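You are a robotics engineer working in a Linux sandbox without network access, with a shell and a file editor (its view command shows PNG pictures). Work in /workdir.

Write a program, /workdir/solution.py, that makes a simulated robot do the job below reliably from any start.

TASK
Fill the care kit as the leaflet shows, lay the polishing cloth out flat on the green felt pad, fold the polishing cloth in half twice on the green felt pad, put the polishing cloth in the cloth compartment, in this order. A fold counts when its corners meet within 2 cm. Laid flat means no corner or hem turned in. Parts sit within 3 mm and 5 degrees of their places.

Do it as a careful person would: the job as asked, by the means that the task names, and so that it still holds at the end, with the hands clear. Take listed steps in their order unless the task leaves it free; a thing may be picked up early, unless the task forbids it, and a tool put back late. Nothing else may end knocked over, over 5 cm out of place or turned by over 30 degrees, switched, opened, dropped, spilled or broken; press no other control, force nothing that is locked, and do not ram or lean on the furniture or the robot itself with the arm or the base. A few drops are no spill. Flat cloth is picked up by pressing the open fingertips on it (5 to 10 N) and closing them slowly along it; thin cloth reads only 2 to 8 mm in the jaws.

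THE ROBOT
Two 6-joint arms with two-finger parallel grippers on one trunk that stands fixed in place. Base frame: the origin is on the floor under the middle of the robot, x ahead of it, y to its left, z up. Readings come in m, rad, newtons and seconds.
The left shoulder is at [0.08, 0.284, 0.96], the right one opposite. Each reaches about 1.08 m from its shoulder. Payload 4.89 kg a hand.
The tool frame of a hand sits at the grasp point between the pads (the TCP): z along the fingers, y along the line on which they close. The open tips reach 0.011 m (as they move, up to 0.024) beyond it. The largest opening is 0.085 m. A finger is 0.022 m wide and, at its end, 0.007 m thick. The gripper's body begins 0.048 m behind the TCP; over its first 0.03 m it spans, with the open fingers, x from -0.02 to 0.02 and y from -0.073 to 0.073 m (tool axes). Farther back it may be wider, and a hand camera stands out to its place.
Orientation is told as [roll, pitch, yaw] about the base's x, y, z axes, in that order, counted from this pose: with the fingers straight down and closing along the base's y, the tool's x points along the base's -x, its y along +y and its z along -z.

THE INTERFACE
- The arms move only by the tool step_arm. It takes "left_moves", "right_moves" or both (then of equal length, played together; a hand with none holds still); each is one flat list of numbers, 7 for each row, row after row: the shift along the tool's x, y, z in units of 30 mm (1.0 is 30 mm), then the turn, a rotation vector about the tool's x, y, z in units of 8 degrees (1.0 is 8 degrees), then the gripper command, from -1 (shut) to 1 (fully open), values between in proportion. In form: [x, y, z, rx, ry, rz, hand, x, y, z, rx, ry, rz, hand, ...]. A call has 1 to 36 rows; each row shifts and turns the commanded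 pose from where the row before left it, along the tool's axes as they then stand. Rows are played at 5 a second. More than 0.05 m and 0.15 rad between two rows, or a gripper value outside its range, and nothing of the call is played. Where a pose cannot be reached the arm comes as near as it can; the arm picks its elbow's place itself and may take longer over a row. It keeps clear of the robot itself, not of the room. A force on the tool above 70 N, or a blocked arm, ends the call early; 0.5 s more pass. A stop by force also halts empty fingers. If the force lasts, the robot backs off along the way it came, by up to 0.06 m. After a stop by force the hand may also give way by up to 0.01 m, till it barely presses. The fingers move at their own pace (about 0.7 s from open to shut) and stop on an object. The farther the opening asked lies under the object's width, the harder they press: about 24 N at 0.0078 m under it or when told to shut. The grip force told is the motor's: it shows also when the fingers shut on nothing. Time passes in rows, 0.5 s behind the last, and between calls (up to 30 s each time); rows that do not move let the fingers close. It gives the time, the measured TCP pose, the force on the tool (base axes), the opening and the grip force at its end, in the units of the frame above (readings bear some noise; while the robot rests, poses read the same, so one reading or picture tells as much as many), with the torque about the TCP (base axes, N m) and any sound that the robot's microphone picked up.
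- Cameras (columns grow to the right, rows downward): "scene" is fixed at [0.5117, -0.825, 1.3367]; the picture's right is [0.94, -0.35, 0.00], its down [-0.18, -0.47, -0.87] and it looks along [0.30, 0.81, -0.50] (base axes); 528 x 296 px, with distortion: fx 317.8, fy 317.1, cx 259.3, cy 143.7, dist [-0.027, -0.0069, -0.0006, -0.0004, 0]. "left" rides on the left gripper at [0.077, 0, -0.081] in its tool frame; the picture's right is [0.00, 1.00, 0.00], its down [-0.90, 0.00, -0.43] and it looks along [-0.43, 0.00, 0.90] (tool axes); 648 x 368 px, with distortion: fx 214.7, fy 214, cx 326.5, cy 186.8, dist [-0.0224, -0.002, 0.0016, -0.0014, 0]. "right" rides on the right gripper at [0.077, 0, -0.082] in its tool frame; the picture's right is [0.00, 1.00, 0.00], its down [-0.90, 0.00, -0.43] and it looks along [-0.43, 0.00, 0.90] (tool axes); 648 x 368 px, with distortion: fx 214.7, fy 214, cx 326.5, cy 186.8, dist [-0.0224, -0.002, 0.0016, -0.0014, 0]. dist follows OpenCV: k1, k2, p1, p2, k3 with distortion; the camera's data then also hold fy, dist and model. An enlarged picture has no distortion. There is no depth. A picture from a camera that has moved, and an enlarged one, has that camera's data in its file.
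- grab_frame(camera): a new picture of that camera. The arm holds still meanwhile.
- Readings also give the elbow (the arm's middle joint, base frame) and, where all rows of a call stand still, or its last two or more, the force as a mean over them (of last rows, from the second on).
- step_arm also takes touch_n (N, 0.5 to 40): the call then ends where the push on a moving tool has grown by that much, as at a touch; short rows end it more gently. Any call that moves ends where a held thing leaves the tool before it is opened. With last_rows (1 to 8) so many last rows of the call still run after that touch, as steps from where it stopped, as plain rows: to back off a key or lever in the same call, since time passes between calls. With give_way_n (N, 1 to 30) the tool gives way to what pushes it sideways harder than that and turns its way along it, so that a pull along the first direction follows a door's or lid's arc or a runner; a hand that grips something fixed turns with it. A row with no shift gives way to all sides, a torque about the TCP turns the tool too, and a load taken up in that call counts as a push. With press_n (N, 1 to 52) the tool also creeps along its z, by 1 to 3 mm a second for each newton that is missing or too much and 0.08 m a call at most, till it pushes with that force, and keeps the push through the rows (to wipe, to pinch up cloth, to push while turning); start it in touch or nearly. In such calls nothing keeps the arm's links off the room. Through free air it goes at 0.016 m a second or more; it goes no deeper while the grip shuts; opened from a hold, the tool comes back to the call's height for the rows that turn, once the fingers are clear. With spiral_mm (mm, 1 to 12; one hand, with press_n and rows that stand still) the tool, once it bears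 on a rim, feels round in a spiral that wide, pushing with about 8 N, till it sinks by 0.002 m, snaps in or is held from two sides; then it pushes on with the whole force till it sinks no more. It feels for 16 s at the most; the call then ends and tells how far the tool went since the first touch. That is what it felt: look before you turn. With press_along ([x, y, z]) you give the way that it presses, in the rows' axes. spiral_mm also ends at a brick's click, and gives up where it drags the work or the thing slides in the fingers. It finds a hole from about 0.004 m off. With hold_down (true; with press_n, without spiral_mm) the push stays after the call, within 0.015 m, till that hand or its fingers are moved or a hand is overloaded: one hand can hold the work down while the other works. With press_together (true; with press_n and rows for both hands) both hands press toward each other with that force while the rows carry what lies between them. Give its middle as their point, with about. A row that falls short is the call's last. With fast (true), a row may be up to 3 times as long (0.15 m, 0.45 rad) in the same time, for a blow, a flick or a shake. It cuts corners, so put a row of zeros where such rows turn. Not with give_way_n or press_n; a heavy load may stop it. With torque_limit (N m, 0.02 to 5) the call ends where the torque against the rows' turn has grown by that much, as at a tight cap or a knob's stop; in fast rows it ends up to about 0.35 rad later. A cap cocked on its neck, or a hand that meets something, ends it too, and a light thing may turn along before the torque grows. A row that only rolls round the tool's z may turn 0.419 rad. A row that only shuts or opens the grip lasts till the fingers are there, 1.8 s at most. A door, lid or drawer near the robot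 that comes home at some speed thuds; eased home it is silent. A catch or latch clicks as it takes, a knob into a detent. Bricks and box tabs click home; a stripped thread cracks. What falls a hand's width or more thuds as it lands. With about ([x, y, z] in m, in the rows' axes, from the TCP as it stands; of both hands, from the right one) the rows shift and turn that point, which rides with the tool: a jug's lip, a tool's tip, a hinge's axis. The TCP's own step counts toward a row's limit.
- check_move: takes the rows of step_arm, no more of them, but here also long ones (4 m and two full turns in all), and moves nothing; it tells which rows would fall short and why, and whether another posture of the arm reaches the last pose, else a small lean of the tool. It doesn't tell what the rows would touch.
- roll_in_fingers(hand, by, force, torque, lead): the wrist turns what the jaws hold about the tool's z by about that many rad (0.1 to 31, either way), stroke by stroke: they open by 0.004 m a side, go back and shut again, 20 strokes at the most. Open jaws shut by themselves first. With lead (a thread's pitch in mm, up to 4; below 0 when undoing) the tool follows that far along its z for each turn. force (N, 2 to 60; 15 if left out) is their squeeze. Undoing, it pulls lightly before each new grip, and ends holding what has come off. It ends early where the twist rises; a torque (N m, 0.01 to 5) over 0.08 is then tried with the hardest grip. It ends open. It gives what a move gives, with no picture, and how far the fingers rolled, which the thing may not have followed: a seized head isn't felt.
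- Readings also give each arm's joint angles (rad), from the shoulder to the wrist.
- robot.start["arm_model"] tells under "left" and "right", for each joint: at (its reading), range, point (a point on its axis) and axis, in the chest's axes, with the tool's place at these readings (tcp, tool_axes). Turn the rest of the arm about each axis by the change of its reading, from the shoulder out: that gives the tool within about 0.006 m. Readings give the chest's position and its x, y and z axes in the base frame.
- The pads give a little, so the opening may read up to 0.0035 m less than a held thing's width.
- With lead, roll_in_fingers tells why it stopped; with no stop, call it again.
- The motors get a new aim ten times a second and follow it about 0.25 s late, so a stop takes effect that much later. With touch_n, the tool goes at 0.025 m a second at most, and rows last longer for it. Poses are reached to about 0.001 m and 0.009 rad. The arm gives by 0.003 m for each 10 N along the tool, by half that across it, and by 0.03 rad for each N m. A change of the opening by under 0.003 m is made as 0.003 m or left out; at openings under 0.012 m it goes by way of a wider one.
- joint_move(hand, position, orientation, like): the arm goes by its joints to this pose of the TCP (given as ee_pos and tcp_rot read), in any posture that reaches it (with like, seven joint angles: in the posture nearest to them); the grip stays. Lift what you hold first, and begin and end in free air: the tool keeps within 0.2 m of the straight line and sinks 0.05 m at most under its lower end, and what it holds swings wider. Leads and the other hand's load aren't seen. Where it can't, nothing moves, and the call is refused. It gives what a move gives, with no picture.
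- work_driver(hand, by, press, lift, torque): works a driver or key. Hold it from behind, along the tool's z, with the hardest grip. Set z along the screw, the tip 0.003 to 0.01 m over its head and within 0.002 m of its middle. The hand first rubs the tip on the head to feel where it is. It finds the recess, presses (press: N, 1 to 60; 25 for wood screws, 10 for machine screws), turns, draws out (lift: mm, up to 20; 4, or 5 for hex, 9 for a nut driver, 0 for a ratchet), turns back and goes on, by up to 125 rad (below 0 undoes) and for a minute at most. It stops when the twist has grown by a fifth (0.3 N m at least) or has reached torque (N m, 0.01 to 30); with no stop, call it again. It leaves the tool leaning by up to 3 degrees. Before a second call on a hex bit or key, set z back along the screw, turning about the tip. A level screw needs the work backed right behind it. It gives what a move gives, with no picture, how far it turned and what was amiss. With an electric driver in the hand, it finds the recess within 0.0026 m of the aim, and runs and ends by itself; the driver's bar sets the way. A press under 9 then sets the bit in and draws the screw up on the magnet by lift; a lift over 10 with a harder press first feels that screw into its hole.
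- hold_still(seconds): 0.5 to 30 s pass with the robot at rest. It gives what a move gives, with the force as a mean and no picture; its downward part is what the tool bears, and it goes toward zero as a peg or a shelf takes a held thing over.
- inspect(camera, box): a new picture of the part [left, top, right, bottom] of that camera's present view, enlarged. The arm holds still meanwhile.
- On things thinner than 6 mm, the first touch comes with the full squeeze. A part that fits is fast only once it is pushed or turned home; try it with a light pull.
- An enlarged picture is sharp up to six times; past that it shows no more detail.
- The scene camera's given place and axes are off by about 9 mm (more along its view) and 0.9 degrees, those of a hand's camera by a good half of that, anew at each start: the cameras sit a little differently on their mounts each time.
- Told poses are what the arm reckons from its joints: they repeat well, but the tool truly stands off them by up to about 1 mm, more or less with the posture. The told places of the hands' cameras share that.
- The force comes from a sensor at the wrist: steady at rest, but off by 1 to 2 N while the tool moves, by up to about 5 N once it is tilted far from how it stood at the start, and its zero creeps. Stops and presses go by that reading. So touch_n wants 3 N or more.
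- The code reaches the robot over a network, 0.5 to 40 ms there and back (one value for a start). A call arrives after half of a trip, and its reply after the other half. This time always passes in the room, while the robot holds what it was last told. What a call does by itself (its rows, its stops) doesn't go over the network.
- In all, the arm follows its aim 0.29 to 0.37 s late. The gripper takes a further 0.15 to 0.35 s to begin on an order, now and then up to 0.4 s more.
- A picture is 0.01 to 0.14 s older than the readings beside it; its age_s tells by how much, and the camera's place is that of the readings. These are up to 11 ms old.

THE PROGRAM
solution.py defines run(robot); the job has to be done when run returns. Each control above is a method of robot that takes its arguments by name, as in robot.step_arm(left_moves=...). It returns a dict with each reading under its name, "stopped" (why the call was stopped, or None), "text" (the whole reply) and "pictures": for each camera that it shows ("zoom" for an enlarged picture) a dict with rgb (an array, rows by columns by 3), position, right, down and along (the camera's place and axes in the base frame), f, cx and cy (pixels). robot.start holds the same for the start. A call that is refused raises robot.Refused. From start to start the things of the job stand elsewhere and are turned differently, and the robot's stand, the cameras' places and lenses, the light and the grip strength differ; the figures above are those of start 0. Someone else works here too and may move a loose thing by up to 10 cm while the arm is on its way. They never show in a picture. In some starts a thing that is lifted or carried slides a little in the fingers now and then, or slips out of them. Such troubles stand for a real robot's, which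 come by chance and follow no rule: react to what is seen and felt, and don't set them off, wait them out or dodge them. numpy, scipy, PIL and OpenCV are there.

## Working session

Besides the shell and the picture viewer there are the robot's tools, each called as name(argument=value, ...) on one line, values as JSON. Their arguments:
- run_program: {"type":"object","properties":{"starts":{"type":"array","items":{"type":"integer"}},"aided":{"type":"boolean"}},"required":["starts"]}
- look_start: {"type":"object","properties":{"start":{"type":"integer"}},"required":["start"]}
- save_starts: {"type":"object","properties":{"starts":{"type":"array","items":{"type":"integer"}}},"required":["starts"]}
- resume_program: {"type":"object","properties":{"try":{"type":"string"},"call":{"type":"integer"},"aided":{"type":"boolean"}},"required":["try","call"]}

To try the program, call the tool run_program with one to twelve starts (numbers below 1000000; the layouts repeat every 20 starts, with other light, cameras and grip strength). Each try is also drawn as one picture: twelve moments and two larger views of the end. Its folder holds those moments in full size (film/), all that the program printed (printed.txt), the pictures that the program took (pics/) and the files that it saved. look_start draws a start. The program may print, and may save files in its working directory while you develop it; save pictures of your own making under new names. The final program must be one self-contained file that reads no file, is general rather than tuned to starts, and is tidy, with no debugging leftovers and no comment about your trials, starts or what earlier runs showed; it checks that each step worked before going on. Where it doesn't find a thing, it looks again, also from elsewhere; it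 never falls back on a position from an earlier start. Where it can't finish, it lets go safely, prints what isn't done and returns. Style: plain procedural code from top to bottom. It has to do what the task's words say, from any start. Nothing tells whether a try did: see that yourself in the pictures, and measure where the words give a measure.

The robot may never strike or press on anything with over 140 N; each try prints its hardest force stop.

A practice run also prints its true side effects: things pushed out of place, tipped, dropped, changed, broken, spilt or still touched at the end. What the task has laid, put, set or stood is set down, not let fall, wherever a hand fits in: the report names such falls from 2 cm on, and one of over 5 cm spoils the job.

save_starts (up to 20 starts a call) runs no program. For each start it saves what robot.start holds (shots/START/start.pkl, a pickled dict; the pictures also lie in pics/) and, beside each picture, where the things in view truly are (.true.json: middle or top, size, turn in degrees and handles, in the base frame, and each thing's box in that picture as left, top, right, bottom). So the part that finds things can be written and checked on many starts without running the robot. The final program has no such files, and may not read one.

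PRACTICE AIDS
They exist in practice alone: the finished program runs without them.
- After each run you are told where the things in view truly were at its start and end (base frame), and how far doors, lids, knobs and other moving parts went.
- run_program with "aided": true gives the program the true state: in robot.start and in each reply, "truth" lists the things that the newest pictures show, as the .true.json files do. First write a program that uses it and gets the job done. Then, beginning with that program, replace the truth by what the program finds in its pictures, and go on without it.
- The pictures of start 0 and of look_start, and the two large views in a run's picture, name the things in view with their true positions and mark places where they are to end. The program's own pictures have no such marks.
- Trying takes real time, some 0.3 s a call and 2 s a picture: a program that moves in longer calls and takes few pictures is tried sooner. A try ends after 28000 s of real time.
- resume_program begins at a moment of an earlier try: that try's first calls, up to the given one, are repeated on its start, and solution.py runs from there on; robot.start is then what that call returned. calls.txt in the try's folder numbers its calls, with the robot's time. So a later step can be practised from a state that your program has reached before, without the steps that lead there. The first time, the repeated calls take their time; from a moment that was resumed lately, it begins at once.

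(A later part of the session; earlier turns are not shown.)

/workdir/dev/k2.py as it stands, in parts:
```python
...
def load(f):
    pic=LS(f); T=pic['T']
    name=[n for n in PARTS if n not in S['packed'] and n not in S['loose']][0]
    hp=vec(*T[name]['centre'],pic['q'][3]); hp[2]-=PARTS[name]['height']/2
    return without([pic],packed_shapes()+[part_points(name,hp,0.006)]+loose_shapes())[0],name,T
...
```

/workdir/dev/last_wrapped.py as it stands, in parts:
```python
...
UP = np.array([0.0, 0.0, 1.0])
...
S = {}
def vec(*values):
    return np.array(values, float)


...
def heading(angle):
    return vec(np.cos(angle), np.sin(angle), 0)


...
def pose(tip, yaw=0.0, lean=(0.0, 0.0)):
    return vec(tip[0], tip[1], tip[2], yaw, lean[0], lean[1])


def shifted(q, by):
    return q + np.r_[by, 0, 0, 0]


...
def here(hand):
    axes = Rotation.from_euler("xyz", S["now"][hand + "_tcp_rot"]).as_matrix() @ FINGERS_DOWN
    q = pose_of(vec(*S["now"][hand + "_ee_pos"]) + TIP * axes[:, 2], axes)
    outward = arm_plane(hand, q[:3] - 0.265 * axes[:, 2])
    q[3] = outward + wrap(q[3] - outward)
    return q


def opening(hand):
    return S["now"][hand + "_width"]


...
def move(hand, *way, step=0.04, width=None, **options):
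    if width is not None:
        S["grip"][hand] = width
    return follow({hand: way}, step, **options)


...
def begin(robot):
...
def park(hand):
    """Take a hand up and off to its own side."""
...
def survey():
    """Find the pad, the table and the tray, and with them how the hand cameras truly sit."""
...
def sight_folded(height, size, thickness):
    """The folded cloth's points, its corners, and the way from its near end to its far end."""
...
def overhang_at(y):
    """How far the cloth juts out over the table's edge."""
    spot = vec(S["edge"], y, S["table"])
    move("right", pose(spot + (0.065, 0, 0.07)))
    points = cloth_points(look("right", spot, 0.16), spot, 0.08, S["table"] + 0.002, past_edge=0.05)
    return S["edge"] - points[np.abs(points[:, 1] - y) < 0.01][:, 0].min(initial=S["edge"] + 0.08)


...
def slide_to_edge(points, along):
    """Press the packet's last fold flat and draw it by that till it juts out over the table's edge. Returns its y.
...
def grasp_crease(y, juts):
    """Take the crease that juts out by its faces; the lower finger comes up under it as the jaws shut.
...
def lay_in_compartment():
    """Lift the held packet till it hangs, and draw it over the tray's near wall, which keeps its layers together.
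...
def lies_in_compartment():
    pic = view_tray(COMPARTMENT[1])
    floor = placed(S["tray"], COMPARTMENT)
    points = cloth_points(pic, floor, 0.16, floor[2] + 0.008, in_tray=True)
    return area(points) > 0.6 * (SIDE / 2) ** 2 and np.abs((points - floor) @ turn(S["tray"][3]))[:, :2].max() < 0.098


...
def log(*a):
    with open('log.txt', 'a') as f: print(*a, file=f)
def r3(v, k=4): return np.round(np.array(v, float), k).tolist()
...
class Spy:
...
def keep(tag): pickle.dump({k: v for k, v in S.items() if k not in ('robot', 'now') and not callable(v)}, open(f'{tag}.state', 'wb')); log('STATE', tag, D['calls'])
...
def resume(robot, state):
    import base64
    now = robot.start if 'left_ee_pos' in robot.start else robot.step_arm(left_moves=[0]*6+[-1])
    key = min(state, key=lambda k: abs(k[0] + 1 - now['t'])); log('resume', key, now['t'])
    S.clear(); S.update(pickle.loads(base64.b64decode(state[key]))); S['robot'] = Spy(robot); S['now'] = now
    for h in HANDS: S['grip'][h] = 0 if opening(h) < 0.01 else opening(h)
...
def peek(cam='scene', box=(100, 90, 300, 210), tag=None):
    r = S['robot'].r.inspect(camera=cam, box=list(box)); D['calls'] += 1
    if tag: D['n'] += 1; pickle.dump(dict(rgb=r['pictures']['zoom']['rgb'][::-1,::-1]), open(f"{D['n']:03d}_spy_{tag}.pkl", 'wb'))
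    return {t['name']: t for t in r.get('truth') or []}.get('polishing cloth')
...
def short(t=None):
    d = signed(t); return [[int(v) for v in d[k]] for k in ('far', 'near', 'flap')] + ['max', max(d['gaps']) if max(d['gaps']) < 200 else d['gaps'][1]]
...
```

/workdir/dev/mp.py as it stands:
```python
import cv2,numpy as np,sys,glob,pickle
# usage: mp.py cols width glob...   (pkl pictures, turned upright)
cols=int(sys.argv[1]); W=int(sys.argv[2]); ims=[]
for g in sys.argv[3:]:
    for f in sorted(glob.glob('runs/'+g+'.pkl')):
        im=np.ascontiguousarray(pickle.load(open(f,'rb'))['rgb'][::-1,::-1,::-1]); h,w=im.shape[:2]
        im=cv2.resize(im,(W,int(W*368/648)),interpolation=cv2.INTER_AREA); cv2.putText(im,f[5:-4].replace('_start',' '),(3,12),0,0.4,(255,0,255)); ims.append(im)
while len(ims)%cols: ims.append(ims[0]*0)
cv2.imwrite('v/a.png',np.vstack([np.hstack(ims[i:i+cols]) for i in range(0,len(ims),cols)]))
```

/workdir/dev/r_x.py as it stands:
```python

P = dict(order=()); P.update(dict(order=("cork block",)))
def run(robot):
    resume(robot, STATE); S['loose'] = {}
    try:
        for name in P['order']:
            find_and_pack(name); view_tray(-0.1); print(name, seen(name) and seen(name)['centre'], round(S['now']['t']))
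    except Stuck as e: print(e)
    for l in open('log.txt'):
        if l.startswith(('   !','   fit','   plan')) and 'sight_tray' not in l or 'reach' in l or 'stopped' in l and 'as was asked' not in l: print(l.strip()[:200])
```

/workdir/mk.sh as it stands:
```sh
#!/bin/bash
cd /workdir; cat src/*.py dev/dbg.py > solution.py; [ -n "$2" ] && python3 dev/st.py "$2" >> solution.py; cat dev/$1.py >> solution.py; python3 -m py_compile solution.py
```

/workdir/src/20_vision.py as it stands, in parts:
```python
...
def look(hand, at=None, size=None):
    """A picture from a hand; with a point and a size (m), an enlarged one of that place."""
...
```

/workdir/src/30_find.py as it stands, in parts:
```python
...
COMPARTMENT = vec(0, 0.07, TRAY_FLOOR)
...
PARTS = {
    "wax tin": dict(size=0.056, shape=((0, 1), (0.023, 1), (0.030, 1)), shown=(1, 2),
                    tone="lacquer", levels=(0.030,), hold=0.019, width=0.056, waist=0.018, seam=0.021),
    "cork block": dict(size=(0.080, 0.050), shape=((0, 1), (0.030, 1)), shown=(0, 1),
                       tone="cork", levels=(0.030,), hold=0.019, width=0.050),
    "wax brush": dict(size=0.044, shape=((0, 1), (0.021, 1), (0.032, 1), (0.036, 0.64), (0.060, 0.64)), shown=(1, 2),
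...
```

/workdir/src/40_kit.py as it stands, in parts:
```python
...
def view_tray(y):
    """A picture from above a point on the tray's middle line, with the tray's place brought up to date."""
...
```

```bash
cd /workdir && cat dev/x.sh dev/st.py dev/x15.tpl; ls dev/*.tpl | tr '\n' ' '; tail -42 runs/109_start341/calls.txt | cut -c1-110 | head -20; grep "STATE packet" runs/108_start3{39,28,21,38}/log.txt runs/095_start142/log.txt
```

```text
#!/bin/bash
# x.sh template 'params' state
cd /workdir; python3 -c "
import sys; open('dev/r_x.py','w').write(open('dev/$1.tpl').read().replace('PARAMS', sys.argv[1]))" "$2"; ./mk.sh r_x "$3"
import sys,glob,pickle,base64,re,os
out={}
for g in sys.argv[1].split():
    for f in glob.glob('runs/'+g):
        tag=os.path.basename(f)[:-6]; log=open(os.path.dirname(f)+'/log.txt').read()
        head=log[:log.index('STATE '+tag)]
        t=float(re.findall(r' t=([\d.]+) ',head)[-1]); s=pickle.load(open(f,'rb'))
        out[(t,round(float(s['pad'][0]),2),round(float(s['pad'][1]),2))]=base64.b64encode(pickle.dumps(s)).decode()
print('STATE =',out)

P = dict(); P.update(PARAMS); globals().update(P)

def _held(name, grasp):
    t = seen(name)
    if t:
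        e = (vec(*t['centre']) - held_place(name, grasp)[:3] - height_of(name) / 2 * UP) * 1000
        log('   held', name, r3(e, 1), t.get('yaw'))
        if np.abs(e).max() > 3: log('   ! held', name, r3(e, 1))
_seat = seat_part
def seat_part(name, grasp, probes):
    _held(name, grasp); D['probes'] = 0; ok = _seat(name, grasp, probes)
    D.setdefault('pr', []).append(D['probes'])
    if not ok: log('   ! seat failed', name)
    return ok
hook('lower_onto', lambda o, *a: D.update(probes=D.get('probes', 0) + 1))
hook('sight_tray', lambda o, *a: S['packed'] and log('   ! sight_tray', r3(o)))
def _kit(o):
    keep('kit'); T = D['truth']; tr = T['care kit tray']; place = vec(*tr['centre'][:2], 0.74, np.radians(tr['yaw'] + 90))
    e = {n: np.linalg.norm(vec(*T[n]['centre']) - placed(place, vec(*POCKETS[n], TRAY_FLOOR + height_of(n) / 2))) for n in PARTS}
    log('   = kit', round(S['now']['t']), 'probes', ''.join(map(str, D.get('pr', []))), 'worst', round(max(e.values()) * 1000))
hook('fill_kit', _kit)
hook('draw_onto_pad', lambda o, *a: D.update(draws=D.get('draws', 0) + 1))
hook('stroke', lambda o, *a: D.update(strokes=D.get('strokes', 0) + 1))
def _flat(o):
    if seen('polishing cloth'): order()
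    keep('flat'); log('   = flat', o is not None, 'draws', D.get('draws'), 'strokes', D.get('strokes'), cl() and (cl()[1:], gaps(seen('polishing cloth'))))
hook('smoothed_corners', _flat)
hook('pinch', lambda o, p: log('   = pinch', o, [opening(h) for h in p]))
hook('grasp_hem', lambda o, *a: log('   = hem', o, [opening(h) for h in HANDS]))
hook('grasp_crease', lambda o, *a: log('   = crease', o, opening('right')))
def _neat(o, points, along, length, width):
    sides = (np.ptp(points @ along), np.ptp(points @ leftward(along))); tag = 'strip' if length > 0.2 else 'packet'
    keep(tag); log('   =', tag, o, r3(sides, 3), round(area(points) / np.prod(sides), 3), seen('polishing cloth') and (seen('polishing cloth')['top_z'], short()))
hook('is_neat', _neat)
hook('overhang_at', lambda o, *a: log('   = slid', round(o, 3), S['robot'].r.start.get('truth') and short(peek(box=(60, 70, 330, 230)))))
hook('lies_in_compartment', lambda o: log('   = end', o, seen('polishing cloth') and short()))
def report():
    for l in open('log.txt'):
        l = l.rstrip()
        if l.startswith(('   !', '   =', 'hook')): print(l.strip()[:150].replace('np.float64', ''))
        elif 'stopped in' in l and 'as was asked' not in l or 'left the tool' in l or ('TOUCH' in l or 'as was asked' in l) and ('pick_part' in l or 'drag' in l): print('!', l[:45], l[l.find(' w='):][:70])
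    print(round(S['now']['t']), round(time.time() - D['t0']))

def run(robot):
    resume(robot, STATE); S['robot'].r.start.setdefault('truth', [1])
    try:
        packet, along = fold_cloth(smoothed_corners())
        stow_cloth(packet, along)
    except Stuck as e: print(e)
    finally: report()
dev/r_stow.tpl dev/x1.tpl dev/x10.tpl dev/x11.tpl dev/x12.tpl dev/x13.tpl dev/x14.tpl dev/x15.tpl dev/x16.tpl dev/x17.tpl dev/x18.tpl dev/x2.tpl dev/x3.tpl dev/x4.tpl dev/x5.tpl dev/x6.tpl dev/x7.tpl dev/x8.tpl dev/x9.tpl 191 358.4 s step_arm
192 362.1 s step_arm
193 365.8 s step_arm
194 365.9 s inspect
195 368.4 s step_arm
196 371.9 s step_arm
197 373.2 s step_arm
198 377.3 s step_arm
199 381.2 s step_arm
200 384.9 s step_arm
201 386.0 s step_arm
202 387.7 s step_arm
203 387.7 s inspect
204 390.7 s step_arm
205 393.0 s step_arm
206 393.0 s inspect
207 395.8 s step_arm
208 398.7 s step_arm
209 399.8 s step_arm
210 405.1 s step_arm
runs/108_start339/log.txt:STATE packet 210
runs/108_start328/log.txt:STATE packet 185
runs/108_start321/log.txt:STATE packet 171
runs/108_start338/log.txt:STATE packet 204
runs/095_start142/log.txt:STATE packet 180
```

```bash
cd /workdir && cat > dev/r_sv.py <<'E'
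def run(robot):
    begin(Spy(robot)); survey(); S['end'] = -0.6; S['packed'] = list(PARTS); keep('sv')
E
./mk.sh r_sv
```

```text
(no output)
```

run_program(starts=[341], aided=true)

```text
start 341: the program ran to its end; ended at 25 s after 17 calls; force stops 0; side effects: none; picture: runs/110_start341/film.png
truly, at the start (base frame, m): cork block middle [0.743, -0.076, 0.755], turned -88.0 degrees; wax tin middle [0.747, -0.001, 0.756], turned 93.0 degrees; wax brush middle [0.668, -0.162, 0.77], turned -174.0 degrees; oil bottle middle [0.734, -0.317, 0.786], turned 154.0 degrees; yellow wax stick middle [0.839, -0.391, 0.771], turned 150.0 degrees; red wax stick middle [0.675, -0.275, 0.771], turned -86.0 degrees; black wax stick middle [0.673, -0.094, 0.771], turned -63.0 degrees; polishing cloth middle [0.89, 0.503, 0.758], its own corners [[0.814, 0.563, 0.756], [0.79, 0.495, 0.749], [0.984, 0.458, 0.741], [0.955, 0.592, 0.741]], 27% lying open; green felt pad top [0.845, 0.215, 0.743], turned -90.0 degrees; cloth compartment top [0.912, -0.1, 0.746], turned -90.0 degrees; care kit tray middle [0.912, -0.17, 0.757], turned -90.0 degrees
truly, at the end (base frame, m): cork block middle [0.743, -0.076, 0.755], turned -88.0 degrees; wax tin middle [0.747, -0.001, 0.756], turned 93.0 degrees; wax brush middle [0.668, -0.162, 0.77], turned -174.0 degrees; oil bottle middle [0.734, -0.317, 0.786], turned 154.0 degrees; yellow wax stick middle [0.839, -0.391, 0.771], turned 150.0 degrees; red wax stick middle [0.675, -0.275, 0.771], turned -86.0 degrees; black wax stick middle [0.673, -0.094, 0.771], turned -63.0 degrees; polishing cloth middle [0.89, 0.503, 0.758], its own corners [[0.814, 0.563, 0.756], [0.79, 0.495, 0.749], [0.984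, 0.458, 0.741], [0.955, 0.592, 0.741]], 27% lying open; green felt pad top [0.845, 0.215, 0.743], turned -90.0 degrees; cloth compartment top [0.912, -0.1, 0.746], turned -90.0 degrees; care kit tray middle [0.912, -0.17, 0.757], turned -90.0 degrees; leaflet middle [1.179, -0.189, 0.873], turned -91.0 degrees
```

```bash
cd /workdir && python3 - <<'E'
import pickle,glob
print([pickle.load(open(f,'rb')).get('order') for f in sorted(glob.glob('runs/108_*/packet.state'))])
s=pickle.load(open('runs/110_start341/sv.state','rb')); s['order']=[0,3,2,1]
import os; pickle.dump(s,open('runs/109_start341/packet.state','wb')); open('runs/109_start341/log.txt','w').write('#202 t=387.7 x\nSTATE packet 203\n')
E
cat > dev/x20.tpl <<'E'

P = dict(W=0.04, N=6, pieces=1, stow=False, down=((0.003, 0.0123), (0.013, 0.0063), (0.015, 0.0033))); P.update(PARAMS); globals().update(P)
def st(tag):
    t = peek(box=(60, 70, 330, 230)); c = np.array(t['own_corners'])[S['order']]
    print(tag, 'hand', r3(here('right')[:3] * 1000, 0), 'c3', r3(c[3, :2] * 1000, 0), short(t), S['now']['right_wrist_force'], S['now']['right_wrist_torque'])
def draw_to_edge(way_down, y):
    move("right", shifted(way_down[0], 0.08 * UP), shifted(way_down[0], 0.016 * UP), width=W)
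    move("right", *way_down, step=0.003)
    move("right", here("right"), here("right"), press_n=N)
    st('pressed'); look('right', here('right')[:3], 0.16)
    a = here('right'); b = pose(vec(min(S["edge"] + 0.006, a[0]), y, a[2]))
    for k in range(1, pieces + 1):
        q = a + (b - a) * k / pieces; q[2] = here('right')[2]
        move("right", q, step=0.006, press_n=N); st(k); look('right', here('right')[:3], 0.16)
    last = pose(vec(S["edge"] - 0.007, y, here("right")[2] - 0.002))
    move("right", shifted(here("right"), -0.002 * UP), last, step=0.006)
    move("right", shifted(last, 0.04 * UP), step=0.015)
def run(robot):
    resume(robot, STATE)
    packet, _, along = sight_folded(0.22, 0.36, 0.005); st('packet')
    park('left'); view_tray(COMPARTMENT[1])
    y = slide_to_edge(packet, along); print('juts', round(overhang_at(y), 4)); st('slid')
E
dev/x.sh x20 'dict(pieces=5)' '109_start341/packet.state 108_start339/packet.state'
```

```text
[[0, 3, 2, 1], [0, 3, 2, 1], [0, 3, 2, 1], [0, 3, 2, 1], [0, 3, 2, 1], [0, 3, 2, 1], [0, 3, 2, 1], [0, 3, 2, 1], [0, 3, 2, 1], [0, 3, 2, 1], [0, 3, 2, 1]]
```

resume_program(try="109_start341", call=203, aided=true)

```text
start 341: the program ran to its end; ended at 415 s after 32 calls; force stops 0; side effects: none; picture: runs/111_start341/film.png
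truly, at the start (base frame, m): cork block middle [0.743, -0.076, 0.755], turned -88.0 degrees; wax tin middle [0.747, -0.001, 0.756], turned 93.0 degrees; wax brush middle [0.668, -0.162, 0.77], turned -174.0 degrees; oil bottle middle [0.734, -0.317, 0.786], turned 154.0 degrees; yellow wax stick middle [0.839, -0.391, 0.771], turned 150.0 degrees; red wax stick middle [0.675, -0.275, 0.771], turned -86.0 degrees; black wax stick middle [0.673, -0.094, 0.771], turned -63.0 degrees; polishing cloth middle [0.89, 0.503, 0.758], its own corners [[0.814, 0.563, 0.756], [0.79, 0.495, 0.749], [0.984, 0.458, 0.741], [0.955, 0.592, 0.741]], 27% lying open; green felt pad top [0.845, 0.215, 0.743], turned -90.0 degrees; cloth compartment top [0.912, -0.1, 0.746], turned -90.0 degrees; care kit tray middle [0.912, -0.17, 0.757], turned -90.0 degrees
truly, at the end (base frame, m): cork block middle [0.882, -0.237, 0.761], turned -90.0 degrees; wax tin middle [0.97, -0.24, 0.762], turned 77.0 degrees; wax brush middle [0.971, -0.305, 0.776], turned 166.0 degrees; oil bottle middle [0.915, -0.304, 0.792], turned 153.0 degrees; yellow wax stick middle [0.835, -0.282, 0.777], turned 150.0 degrees; red wax stick middle [0.836, -0.32, 0.777], turned -80.0 degrees; black wax stick middle [0.869, -0.302, 0.777], turned -62.0 degrees; polishing cloth middle [0.709, 0.112, 0.745], its own corners [[0.794, 0.169, 0.745], [0.781, 0.172, 0.744], [0.782, 0.165, 0.761], [0.795, 0.16, 0.749]], 26% lying open; green felt pad top [0.845, 0.215, 0.743], turned -90.0 degrees; cloth compartment top [0.912, -0.1, 0.746], turned -90.0 degrees; care kit tray middle [0.912, -0.17, 0.757], turned -90.0 degrees
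packet hand [643.0, -285.0, 989.0] c3 [900.0, 197.0] [[6, 3, 1], [3, 2, -11], [4, -4, 10], 'max', 17] [-0.2, 0.2, 0.4] [-0.02, -0.03, 0.03]
pressed hand [782.0, 119.0, 745.0] c3 [898.0, 197.0] [[13, 1, 0], [3, 2, -11], [9, -4, 10], 'max', 22] [-1.3, 0.0, 4.3] [-0.07, 0.02, -0.02]
1 hand [757.0, 120.0, 745.0] c3 [884.0, 194.0] [[13, 1, 1], [9, 0, -12], [6, -6, 10], 'max', 20] [3.4, 0.0, 5.6] [-0.11, 0.0, 0.06]
2 hand [729.0, 119.0, 745.0] c3 [862.0, 187.0] [[13, -1, 1], [10, -1, -12], [4, -8, 10], 'max', 20] [3.1, -0.2, 5.1] [-0.08, 0.0, 0.05]
3 hand [702.0, 119.0, 745.0] c3 [837.0, 184.0] [[13, -1, 1], [10, -1, -12], [4, -8, 10], 'max', 20] [3.1, 0.1, 6.0] [-0.1, -0.04, 0.06]
4 hand [676.0, 118.0, 745.0] c3 [812.0, 182.0] [[13, -1, 1], [10, -1, -11], [4, -8, 11], 'max', 20] [3.8, 0.1, 5.9] [-0.07, 0.04, 0.06]
5 hand [647.0, 119.0, 743.0] c3 [791.0, 173.0] [[13, -3, 1], [13, -5, -11], [1, -8, 11], 'max', 20] [1.4, -0.2, 2.7] [0.0, 0.03, 0.04]
juts 0.011
slid hand [708.0, 118.0, 809.0] c3 [781.0, 172.0] [[13, -3, 1], [13, -5, -12], [1, -8, 10], 'max', 20] [-0.2, -0.1, 0.5] [-0.01, -0.04, 0.0]
```

resume_program(try="108_start339", call=210, aided=true)

```text
start 339: the program ran to its end; ended at 441 s after 32 calls; force stops 0; side effects: none; picture: runs/112_start339/film.png
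truly, at the start (base frame, m): cork block middle [0.748, -0.152, 0.755], turned -114.0 degrees; wax tin middle [0.676, -0.061, 0.756], turned -94.0 degrees; wax brush middle [0.672, -0.253, 0.77], turned 28.0 degrees; oil bottle middle [0.756, -0.291, 0.786], turned 53.0 degrees; yellow wax stick middle [0.814, -0.483, 0.771], turned 130.0 degrees; red wax stick middle [0.735, -0.043, 0.771], turned 24.0 degrees; black wax stick middle [0.811, -0.436, 0.771], turned -11.0 degrees; polishing cloth middle [0.932, 0.45, 0.757], its own corners [[0.825, 0.445, 0.742], [0.858, 0.377, 0.748], [1.022, 0.483, 0.741], [0.915, 0.553, 0.741]], 28% lying open; green felt pad top [0.845, 0.165, 0.743], turned -90.0 degrees; cloth compartment top [0.912, -0.15, 0.746], turned -90.0 degrees
truly, at the end (base frame, m): cork block middle [0.883, -0.287, 0.761], turned -90.0 degrees; wax tin middle [0.969, -0.289, 0.762], turned -92.0 degrees; wax brush middle [0.97, -0.353, 0.776], turned 29.0 degrees; oil bottle middle [0.915, -0.353, 0.792], turned 55.0 degrees; yellow wax stick middle [0.835, -0.331, 0.777], turned 129.0 degrees; red wax stick middle [0.836, -0.369, 0.777], turned 24.0 degrees; black wax stick middle [0.868, -0.349, 0.777], turned -12.0 degrees; polishing cloth middle [0.717, 0.115, 0.747], its own corners [[0.778, 0.194, 0.745], [0.78, 0.183, 0.744], [0.737, 0.21, 0.744], [0.772, 0.2, 0.745]], 28% lying open; green felt pad top [0.845, 0.165, 0.743], turned -90.0 degrees; cloth compartment top [0.912, -0.148, 0.746], turned -90.0 degrees; care kit tray middle [0.912, -0.218, 0.757], turned -90.0 degrees
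packet hand [644.0, -335.0, 989.0] c3 [910.0, 166.0] [[-1, 12, 0], [-3, 8, -1], [3, 8, 2], 'max', 18] [0.4, -0.4, 0.1] [0.05, 0.06, 0.02]
pressed hand [787.0, 102.0, 747.0] c3 [910.0, 166.0] [[-1, 12, 0], [-1, 3, -2], [1, 10, 1], 'max', 18] [-2.0, -1.1, 5.9] [0.09, -0.05, 0.03]
1 hand [762.0, 101.0, 745.0] c3 [897.0, 162.0] [[-1, 12, 0], [7, -1, -2], [-4, 12, 1], 'max', 21] [2.5, -0.6, 4.2] [0.17, 0.01, -0.03]
2 hand [732.0, 102.0, 745.0] c3 [865.0, 173.0] [[-2, 12, 0], [7, 1, -1], [-6, 12, 0], 'max', 21] [2.8, -0.5, 5.3] [0.18, -0.01, -0.05]
3 hand [706.0, 102.0, 745.0] c3 [839.0, 174.0] [[-2, 12, 0], [8, 1, -1], [-6, 12, 0], 'max', 21] [3.1, -0.6, 6.2] [0.23, -0.02, -0.06]
4 hand [676.0, 102.0, 744.0] c3 [813.0, 175.0] [[-2, 11, 1], [8, 1, -1], [-8, 12, 1], 'max', 21] [3.3, 1.0, 5.9] [0.21, -0.06, -0.04]
5 hand [648.0, 100.0, 742.0] c3 [794.0, 180.0] [[-3, 11, 1], [32, -9, 0], [-22, 17, 0], 'max', 48] [1.3, -0.5, 3.0] [0.15, -0.01, 0.0]
juts 0.003
slid hand [709.0, 101.0, 809.0] c3 [780.0, 183.0] [[-2, 11, 1], [35, -10, 1], [-24, 16, 0], 'max', 51] [0.4, -0.2, 0.2] [0.01, 0.05, 0.0]
```

```bash
cd /workdir && python3 dev/mp.py 4 400 '111_start341/*' '112_start339/*' && ls runs/111_start341/*.pkl | wc -l
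```

```text
9
```

View /workdir/v/a.png

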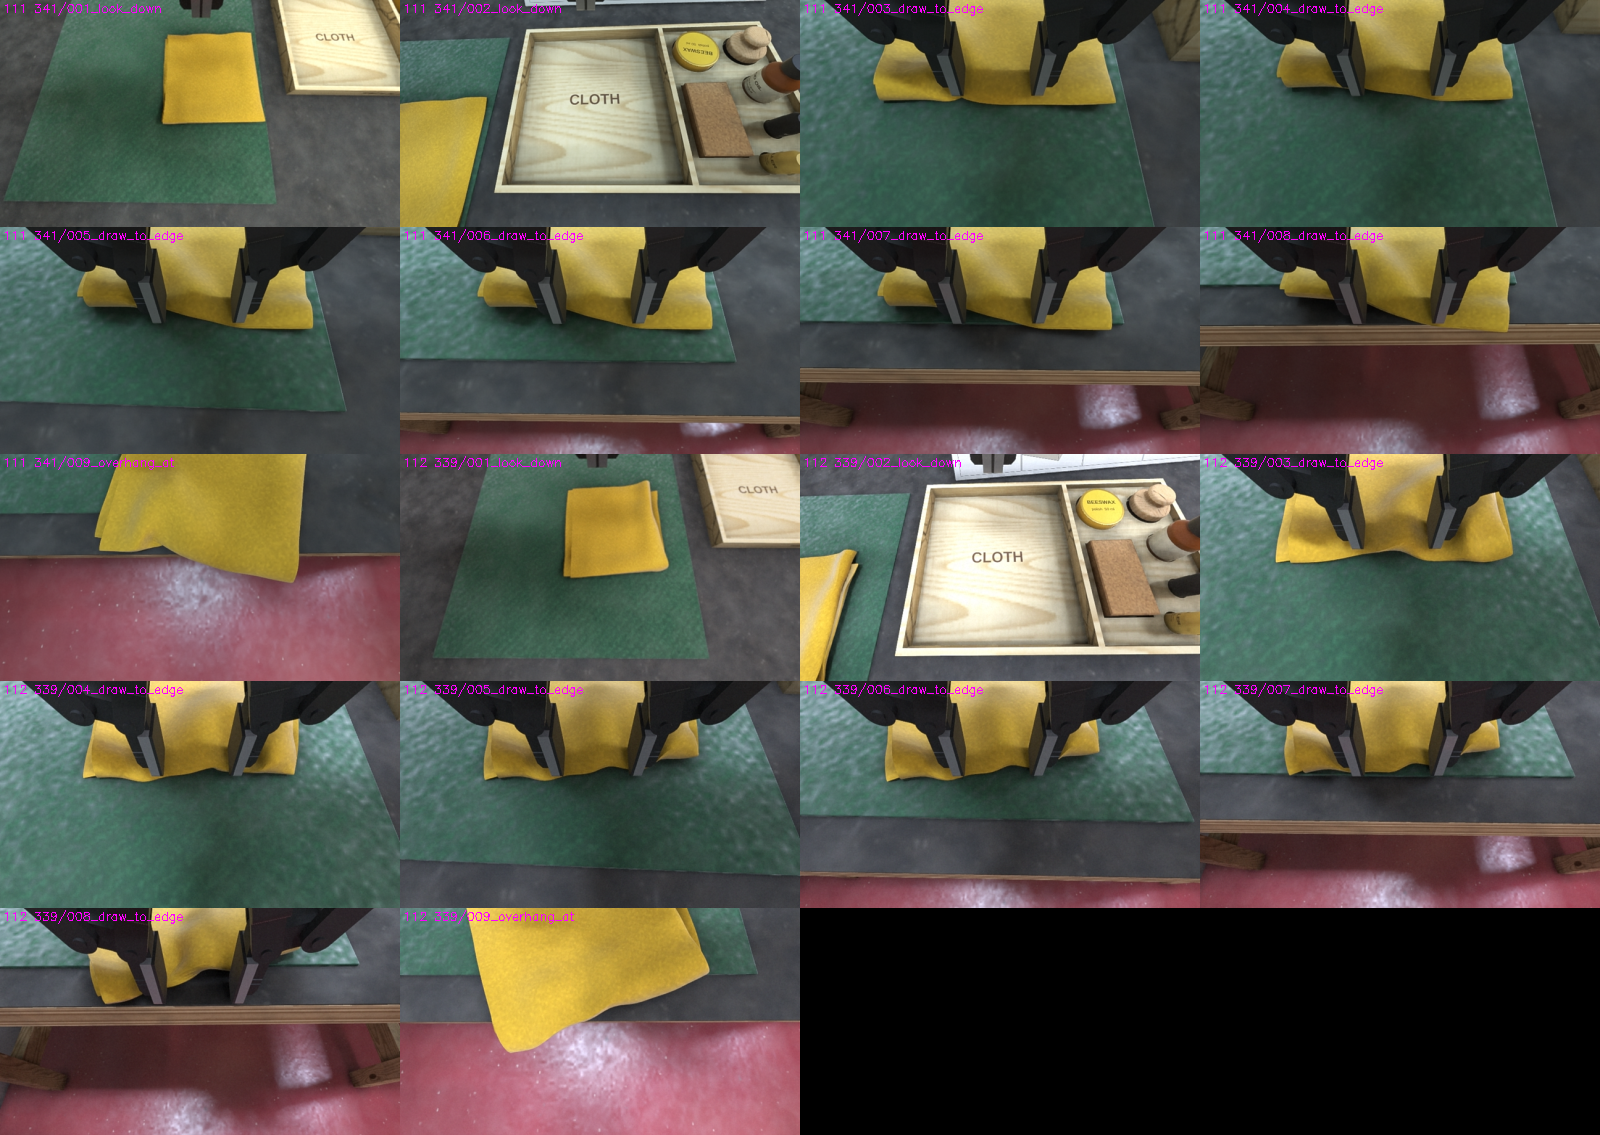

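```bash
cd /workdir
cat > dev/x21.tpl <<'E'

P = dict(W=0.0, N=6, BACK=0.008, LIFT=0.007, END=0.001, stow=True, pics=True); P.update(PARAMS); globals().update(P)
def st(tag):
    t = peek(box=(60, 70, 330, 230)); c = np.array(t['own_corners'])[S['order']]
    print(tag, 'hand', r3(here('right')[:3] * 1000, 0), 'c3', r3(c[3, :2] * 1000, 0), short(t), S['now']['right_wrist_force'])
def draw_to_edge(way_down, y):
    move("right", shifted(way_down[0], 0.08 * UP), shifted(way_down[0], 0.016 * UP), width=W)
    move("right", *way_down, step=0.003)
    if BACK:
        q = way_down[-1]; back = BACK * heading(q[3])
        move("right", shifted(q, LIFT * UP), shifted(q, back + LIFT * UP), shifted(q, back), step=0.003)
    move("right", here("right"), here("right"), press_n=N)
    st('pressed'); pics and look('right', here('right')[:3], 0.16)
    move("right", pose(vec(min(S["edge"] + 0.006, here("right")[0]), y, here("right")[2])), step=0.006, press_n=N)
    pics and look('right', here('right')[:3], 0.16)
    last = pose(vec(S["edge"] + END, y, here("right")[2] - 0.002))
    move("right", shifted(here("right"), -0.002 * UP), last, step=0.006)
    move("right", shifted(last, 0.04 * UP), step=0.015)
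def run(robot):
    resume(robot, STATE)
    packet, _, along = sight_folded(0.22, 0.36, 0.005); st('packet')
    park('left'); view_tray(COMPARTMENT[1])
    y = slide_to_edge(packet, along); juts = overhang_at(y); print('juts', round(juts, 4)); st('slid')
    if stow and juts > 0.008 and grasp_crease(y, juts):
        print('w', opening('right')); lay_in_compartment(); print(lies_in_compartment(), short())
E
dev/x.sh x21 'dict()' '109_start341/packet.state 108_start339/packet.state'
```

```text
(no output)
```

resume_program(try="109_start341", call=203, aided=true)

```text
start 341: the program ran to its end; ended at 440 s after 28 calls; force stops 0; side effects: none; picture: runs/113_start341/film.png
truly, at the start (base frame, m): cork block middle [0.743, -0.076, 0.755], turned -88.0 degrees; wax tin middle [0.747, -0.001, 0.756], turned 93.0 degrees; wax brush middle [0.668, -0.162, 0.77], turned -174.0 degrees; oil bottle middle [0.734, -0.317, 0.786], turned 154.0 degrees; yellow wax stick middle [0.839, -0.391, 0.771], turned 150.0 degrees; red wax stick middle [0.675, -0.275, 0.771], turned -86.0 degrees; black wax stick middle [0.673, -0.094, 0.771], turned -63.0 degrees; polishing cloth middle [0.89, 0.503, 0.758], its own corners [[0.814, 0.563, 0.756], [0.79, 0.495, 0.749], [0.984, 0.458, 0.741], [0.955, 0.592, 0.741]], 27% lying open; green felt pad top [0.845, 0.215, 0.743], turned -90.0 degrees; cloth compartment top [0.912, -0.1, 0.746], turned -90.0 degrees; care kit tray middle [0.912, -0.17, 0.757], turned -90.0 degrees
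truly, at the end (base frame, m): cork block middle [0.882, -0.237, 0.761], turned -90.0 degrees; wax tin middle [0.97, -0.24, 0.762], turned 77.0 degrees; wax brush middle [0.971, -0.305, 0.776], turned 166.0 degrees; oil bottle middle [0.915, -0.304, 0.792], turned 153.0 degrees; yellow wax stick middle [0.835, -0.282, 0.777], turned 150.0 degrees; red wax stick middle [0.836, -0.32, 0.777], turned -80.0 degrees; black wax stick middle [0.869, -0.302, 0.777], turned -62.0 degrees; polishing cloth middle [0.919, -0.098, 0.749], its own corners [[0.839, -0.034, 0.747], [0.844, -0.035, 0.754], [0.85, -0.033, 0.747], [0.84, -0.04, 0.747]], 26% lying open; green felt pad top [0.845, 0.215, 0.743], turned -90.0 degrees; cloth compartment top [0.912, -0.1, 0.746], turned -90.0 degrees; care kit tray middle [0.912, -0.17, 0.757], turned -90.0 degrees; leaflet middle [1.179, -0.189, 0.873], turned -91.0 degrees
packet hand [643.0, -285.0, 989.0] c3 [900.0, 197.0] [[6, 3, 1], [3, 2, -11], [4, -4, 10], 'max', 17] [0.0, 0.2, -0.3]
pressed hand [791.0, 120.0, 747.0] c3 [900.0, 197.0] [[7, 3, 1], [3, 1, -10], [6, -3, 10], 'max', 17] [-1.6, 0.0, 5.8]
juts 0.013
slid hand [708.0, 118.0, 809.0] c3 [781.0, 181.0] [[5, 1, 1], [15, -6, -11], [-9, -2, 11], 'max', 25] [0.8, -0.1, -0.3]
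w 0.0033
True [[-5, 1, -7], [-10, -7, 0], [4, -2, -4], 'max', 12]
```

resume_program(try="108_start339", call=210, aided=true)

```text
start 339: the program ran to its end; ended at 440 s after 20 calls; force stops 0; side effects: none; picture: runs/114_start339/film.png
truly, at the start (base frame, m): cork block middle [0.748, -0.152, 0.755], turned -114.0 degrees; wax tin middle [0.676, -0.061, 0.756], turned -94.0 degrees; wax brush middle [0.672, -0.253, 0.77], turned 28.0 degrees; oil bottle middle [0.756, -0.291, 0.786], turned 53.0 degrees; yellow wax stick middle [0.814, -0.483, 0.771], turned 130.0 degrees; red wax stick middle [0.735, -0.043, 0.771], turned 24.0 degrees; black wax stick middle [0.811, -0.436, 0.771], turned -11.0 degrees; polishing cloth middle [0.932, 0.45, 0.757], its own corners [[0.825, 0.445, 0.742], [0.858, 0.377, 0.748], [1.022, 0.483, 0.741], [0.915, 0.553, 0.741]], 28% lying open; green felt pad top [0.845, 0.165, 0.743], turned -90.0 degrees; cloth compartment top [0.912, -0.15, 0.746], turned -90.0 degrees
truly, at the end (base frame, m): cork block middle [0.883, -0.287, 0.761], turned -90.0 degrees; wax tin middle [0.969, -0.289, 0.762], turned -92.0 degrees; wax brush middle [0.97, -0.353, 0.776], turned 29.0 degrees; oil bottle middle [0.915, -0.353, 0.792], turned 55.0 degrees; yellow wax stick middle [0.835, -0.331, 0.777], turned 129.0 degrees; red wax stick middle [0.836, -0.369, 0.777], turned 24.0 degrees; black wax stick middle [0.868, -0.349, 0.777], turned -12.0 degrees; polishing cloth middle [0.717, 0.1, 0.747], its own corners [[0.793, 0.164, 0.745], [0.792, 0.152, 0.744], [0.773, 0.179, 0.744], [0.787, 0.172, 0.745]], 26% lying open; green felt pad top [0.845, 0.165, 0.743], turned -90.0 degrees; cloth compartment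 top [0.912, -0.148, 0.746], turned -90.0 degrees; care kit tray middle [0.912, -0.218, 0.757], turned -90.0 degrees
packet hand [644.0, -335.0, 989.0] c3 [910.0, 166.0] [[-1, 12, 0], [-3, 8, -1], [3, 8, 2], 'max', 18] [0.5, -0.6, 0.0]
pressed hand [795.0, 103.0, 746.0] c3 [911.0, 166.0] [[0, 13, 0], [5, 0, -1], [-2, 12, 0], 'max', 19] [-0.9, -0.1, 5.9]
juts 0.001
slid hand [709.0, 101.0, 808.0] c3 [792.0, 152.0] [[1, 12, 1], [14, -7, 1], [-12, 18, 0], 'max', 33] [0.4, -0.7, 0.0]
```

```bash
cd /workdir && python3 dev/mp.py 4 400 '113_start341/00[3-9]*' '114_start339/00[3-9]*'
```

```text
(no output)
```

View /workdir/v/a.png

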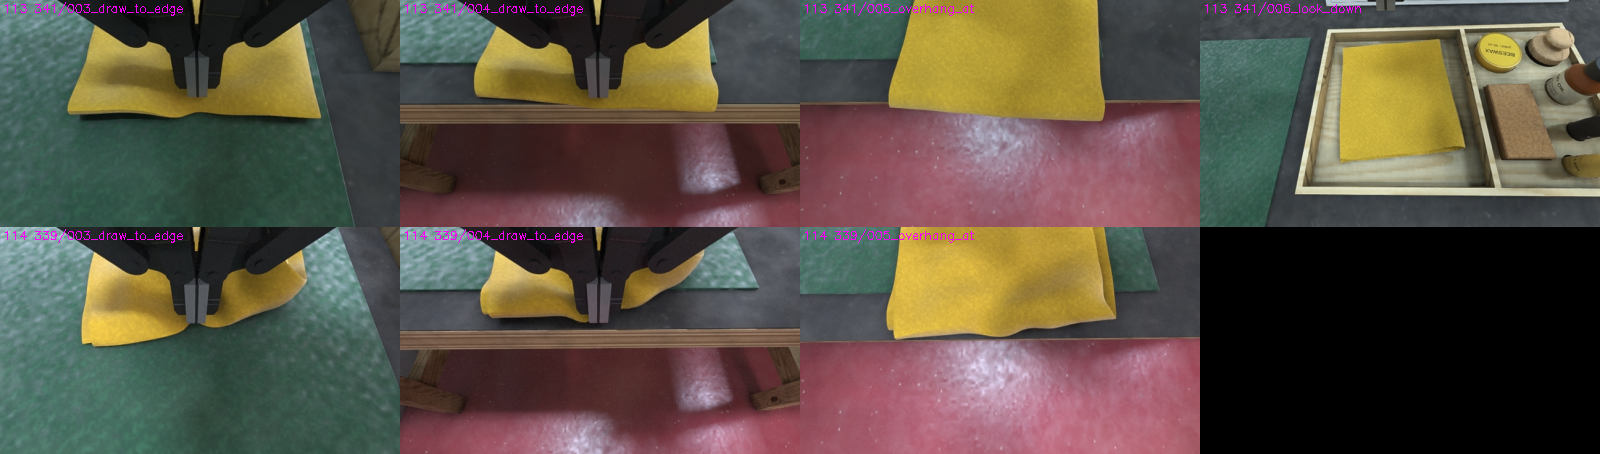

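```bash
cd /workdir
for d in runs/{095,103,108}_start*; do s=$(grep -h "= strip" $d/log.txt | head -1 | cut -c16-120 | tr -d ' '); c=$(grep -h "let_go" $d/log.txt | grep fold_once | head -1 | cut -d' ' -f1); n=$(ls $d/*far_hem.pkl 2>/dev/null | wc -l); [ -n "$s" ] && echo "${d:5} $c $n $s"; done; sed -n 251,274p runs/108_start339/log.txt | cut -c1-150
```

```text
095_start120 #172 3 [0.269,0.151]0.974(0.753,[[-4,7,0],[-6,-2,5],[-291,-6,-18],'max',8])
095_start128 #172 3 [0.268,0.151]0.979(0.754,[[1,2,1],[-4,-2,5],[-290,-4,-17],'max',7])
095_start134 #181 3 [0.266,0.151]0.978(0.754,[[0,5,0],[-5,-1,5],[-290,-6,-18],'max',7])
095_start135 #162 3 [0.268,0.149]0.976(0.756,[[1,4,1],[-4,3,7],[-292,-4,-15],'max',9])
095_start136 #156 3 [0.27,0.157]0.927(0.756,[[0,4,5],[-5,-2,4],[-288,-1,-22],'max',7])
095_start139 #160 2 [0.265,0.15]0.973(0.754,[[-3,4,1],[-6,-2,3],[-280,-5,-30],'max',7])
095_start142 #164 3 [0.264,0.157]0.937(0.76,[[16,3,6],[1,27,23],[-282,-4,-32],'max',35])
095_start143 #172 3 [0.268,0.151]0.973(0.755,[[0,6,0],[-5,4,4],[-290,-6,-18],'max',8])
095_start144 #158 3 [0.268,0.151]0.978(0.754,[[-1,5,1],[-4,-1,6],[-290,-4,-18],'max',7])
095_start145 #157 3 [0.268,0.15]0.98(0.755,[[0,4,1],[-5,0,5],[-292,-7,-16],'max',7])
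103_start121 #170 3 [0.27,0.153]0.955(0.765,[[-2,10,5],[-6,1,4],[-291,4,-16],'max',11])
103_start130 #194 3 [0.271,0.15]0.984(0.757,[[-1,15,0],[-4,12,3],[-292,2,-14],'max',15])
103_start300 #164 3 [0.27,0.153]0.946(0.765,[[-4,13,0],[-9,-3,5],[-292,6,-14],'max',14])
103_start303 #156 3 [0.27,0.15]0.984(0.757,[[1,8,0],[-5,4,8],[-293,0,-11],'max',10])
103_start305 #156 3 [0.27,0.151]0.986(0.756,[[2,3,1],[-2,2,7],[-293,-6,-12],'max',8])
103_start307 #199 2 [0.272,0.151]0.981(0.758,[[4,5,0],[-2,10,9],[-293,-8,-12],'max',14])
103_start309 #164 3 [0.267,0.151]0.975(0.755,[[-5,7,7],[-6,1,3],[-290,5,-19],'max',11])
103_start312 #156 3 [0.27,0.15]0.979(0.76,[[-4,14,0],[-6,3,5],[-293,0,-14],'max',15])
103_start314 #168 3 [0.27,0.151]0.983(0.757,[[-3,11,0],[-5,2,6],[-293,2,-12],'max',11])
103_start316 #156 3 [0.271,0.151]0.97(0.753,[[-1,5,5],[-5,-3,5],[-290,-5,-19],'max',8])
108_start321 #154 2 [0.271,0.152]0.972(0.757,[[0,3,5],[-1,6,6],[-294,-6,-16],'max',9])
108_start322 #220 3 [0.272,0.152]0.954(0.761,[[-4,18,0],[-6,4,6],[-293,3,-13],'max',18])
108_start324 #157 2 [0.274,0.151]0.977(0.756,[[-2,6,1],[-4,2,7],[-294,-7,-12],'max',8])
108_start326 #206 3 [0.27,0.15]0.978(0.752,[[0,4,2],[-5,-1,6],[-292,0,-15],'max',8])
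108_start328 #168 3 [0.27,0.152]0.96(0.761,[[3,-2,3],[-1,3,8],[-291,-2,-16],'max',9])
108_start330 #158 3 [0.271,0.151]0.981(0.758,[[1,7,0],[-2,10,4],[-290,-6,-16],'max',11])
108_start333 #169 3 [0.272,0.15]0.969(0.757,[[0,4,0],[-3,9,4],[-292,-6,-14],'max',10])
108_start335 #162 3 [0.269,0.15]0.983(0.755,[[1,5,0],[-4,0,6],[-292,-4,-15],'max',7])
108_start337 #179 4 [0.276,0.151]0.969(0.757,[[-1,6,7],[-5,-1,7],[-291,-12,-17],'max',9])
108_start338 #188 3 [0.27,0.148]0.928(0.773,[[3,5,1],[-2,7,7],[-292,11,-13],'max',10])
108_start339 #193 3 [0.27,0.152]0.974(0.758,[[-1,13,4],[-3,13,6],[-293,-1,-16],'max',15])
   = pinch True [0.002, 0.002]
#186 t=360.1 fold_once/carry l q=[0.9529, 0.2259, 0.9117, 0.0076, 0.2321, -0.01] F=[-0.6, -0.4, 0.7] w=0.002  
#186 t=360.1 fold_once/carry r q=[0.6861, 0.226, 0.9122, 0.0067, 0.099, -0.0063] F=[0.4, -0.4, -0.4] w=0.002  
#187 t=364.6 fold_once/carry l q=[0.9543, 0.0567, 0.7545, 0.0048, 0.241, -0.0008] F=[-0.1, -0.8, 2.9] w=0.002  
#187 t=364.6 fold_once/carry r q=[0.6875, 0.0556, 0.7548, 0.0067, 0.101, -0.0043] F=[0.5, -0.5, 0.9] w=0.002  
#188 t=366.2 fold_once/carry l q=[0.9074, 0.0593, 0.7539, 0.0291, 0.2364, -0.0088] F=[-1.2, -0.6, 1.2] w=0.002  
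#188 t=366.2 fold_once/carry r q=[0.6402, 0.053, 0.7533, 0.0324, 0.1013, -0.0087] F=[0.5, -0.4, 0.2] w=0.002  
#189 PIC 035_far_hem left
   cloth ([[0.92, 0.182, 0.749], [0.921, 0.17, 0.744], [0.626, 0.17, 0.735], [0.625, 0.183, 0.738]], 0.767, 0.47) [13, 13, 295, 295, 295, 296]
#190 t=367.2 fold_once/carry l q=[0.9003, 0.0594, 0.754, 0.0291, 0.2374, -0.0088] F=[-0.2, -0.5, 0.6] w=0.002  
#190 t=367.2 fold_once/carry r q=[0.6342, 0.0522, 0.7539, 0.0308, 0.0991, -0.0009] F=[0.6, 0.0, 0.1] w=0.002  
#191 PIC 036_far_hem left
   cloth ([[0.914, 0.181, 0.749], [0.915, 0.169, 0.744], [0.62, 0.169, 0.731], [0.619, 0.183, 0.734]], 0.767, 0.46) [13, 14, 295, 295, 295, 296]
#192 t=369.1 let_go/set_grip l q=[0.9004, 0.0595, 0.7531, 0.0291, 0.2374, -0.0088] F=[0.0, -1.3, -0.3] w=0.03  
#192 t=369.1 let_go/set_grip r q=[0.6337, 0.0521, 0.7537, 0.0308, 0.0991, -0.0009] F=[0.6, -0.6, -0.1] w=0.03  
#193 t=370.6 fold_once/let_go l q=[0.8969, 0.0594, 0.8475, 0.0291, 0.2364, -0.0088] F=[-1.3, -0.1, 0.4] w=0.03  
#193 t=370.6 fold_once/let_go r q=[0.6321, 0.0523, 0.8491, 0.0309, 0.101, 0.0011] F=[-0.4, -0.4, -0.3] w=0.03  
#194 t=371.9 sight_folded/park r q=[0.6317, 0.0523, 0.9233, 0.032, 0.0191, -0.0024] F=[0.1, -0.2, -0.1] w=0.03  ['right hand out of reach, approached 
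#195 t=374.5 sight_folded/park r q=[0.6431, -0.3351, 0.9884, 0.0, 0.005, 0.002] F=[0.0, -0.3, 0.2] w=0.03  
#196 t=376.0 sight_folded/look_down l q=[0.8186, 0.13, 0.999, -0.0, 0.007, -0.003] F=[0.1, 0.0, -0.2] w=0.0  
#197 PIC 037_look_down left
   cloth ([[0.914, 0.183, 0.748], [0.915, 0.17, 0.744], [0.623, 0.169, 0.727], [0.62, 0.182, 0.733]], 0.758, 0.49) [14, 15, 292, 292, 294, 295]
   corners [[0.913, 0.185], [0.647, 0.185], [0.647, 0.036], [0.916, 0.039]] blunt 0.011 area 0.463
STATE strip 197
```

```bash
cd /workdir && python3 - <<'E'
import re,glob,numpy as np
for d in sorted(glob.glob('runs/10[38]_start*')):
    L=open(d+'/log.txt').read().split('\n')
    I=[i for i,l in enumerate(L) if 'far_hem' in l and 'PIC' in l]
    if not I: continue
    i=I[0]; car=[l for l in L[:i] if 'fold_once/carry l' in l]; carr=[l for l in L[:i] if 'fold_once/carry r' in l]
    q=eval(re.search(r'q=(\[.*?\])',car[-1]).group(1)); qr=eval(re.search(r'q=(\[.*?\])',carr[-1]).group(1))
    F=[eval(re.search(r'F=(\[.*?\])',c[-2]).group(1))[2] for c in (car,carr)]
    z=[eval(re.search(r'q=(\[.*?\])',c[-2]).group(1))[2] for c in (car,carr)]
    m=re.search(r'cloth \((\[\[.*?\]\])',L[i+1])
    pc=[l for l in L[:i] if 'pinch_middles/pinch l' in l][-1].split()[0]
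    if m:
        c=np.array(eval(m.group(1))); print(d[5:],pc,'far',np.round((c[[0,1],1]-q[1])*1000),'near',np.round((c[[3,2],1]-qr[1])*1000),'F',F,'z',z,'lean',q[4])
E
```

```text
103_start121 #162 far [122. 112.] near [127. 126.] F [1.4, -1.0] z [0.7554, 0.7552] lean 0.1782
103_start130 #186 far [123. 107.] near [131. 119.] F [2.1, 2.0] z [0.7548, 0.7553] lean 0.0893
103_start300 #156 far [124. 110.] near [130. 133.] F [1.1, 0.5] z [0.7541, 0.7549] lean 0.1732
103_start303 #148 far [122. 114.] near [127. 123.] F [1.1, 0.6] z [0.7554, 0.7554] lean 0.003
103_start305 #148 far [126. 123.] near [126. 124.] F [0.6, 1.1] z [0.7541, 0.7547] lean 0.09
103_start307 #193 far [126. 120.] near [125. 115.] F [-0.2, 2.9] z [0.7542, 0.7559] lean -0.0071
103_start309 #156 far [118. 112.] near [129. 128.] F [2.4, 0.0] z [0.7551, 0.7552] lean 0.1822
103_start312 #148 far [124. 110.] near [126. 123.] F [2.7, 0.6] z [0.7552, 0.7554] lean 0.1081
103_start314 #160 far [120. 110.] near [126. 124.] F [1.0, 0.3] z [0.7558, 0.7552] lean 0.0562
103_start316 #148 far [127. 122.] near [125. 127.] F [-0.5, 0.2] z [0.7531, 0.7541] lean 0.082
108_start321 #148 far [126. 123.] near [127. 120.] F [0.4, -0.4] z [0.7549, 0.755] lean 0.2043
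108_start322 #212 far [122. 104.] near [126. 122.] F [0.8, 0.8] z [0.7545, 0.7543] lean 0.2345
108_start324 #151 far [127. 121.] near [125. 123.] F [0.7, 0.5] z [0.7553, 0.7555] lean 0.0853
108_start326 #198 far [122. 118.] near [128. 129.] F [0.1, 0.3] z [0.7543, 0.7545] lean -0.0059
108_start328 #160 far [121. 123.] near [128. 125.] F [-0.4, 0.1] z [0.7553, 0.7552] lean 0.2046
108_start330 #150 far [128. 121.] near [130. 120.] F [0.0, 2.1] z [0.7542, 0.755] lean 0.0862
108_start333 #161 far [126. 120.] near [128. 119.] F [0.3, 1.0] z [0.7547, 0.7557] lean 0.0872
108_start335 #154 far [125. 120.] near [125. 125.] F [-0.2, -0.2] z [0.7538, 0.7549] lean 0.0892
108_start337 #169 far [125. 122.] near [127. 126.] F [0.4, -0.2] z [0.7552, 0.7546] lean 0.089
108_start338 #180 far [107. 102.] near [127. 120.] F [3.6, 2.1] z [0.7562, 0.7548] lean 0.1152
108_start339 #185 far [123. 111.] near [130. 117.] F [2.9, 0.9] z [0.7545, 0.7548] lean 0.2364
```

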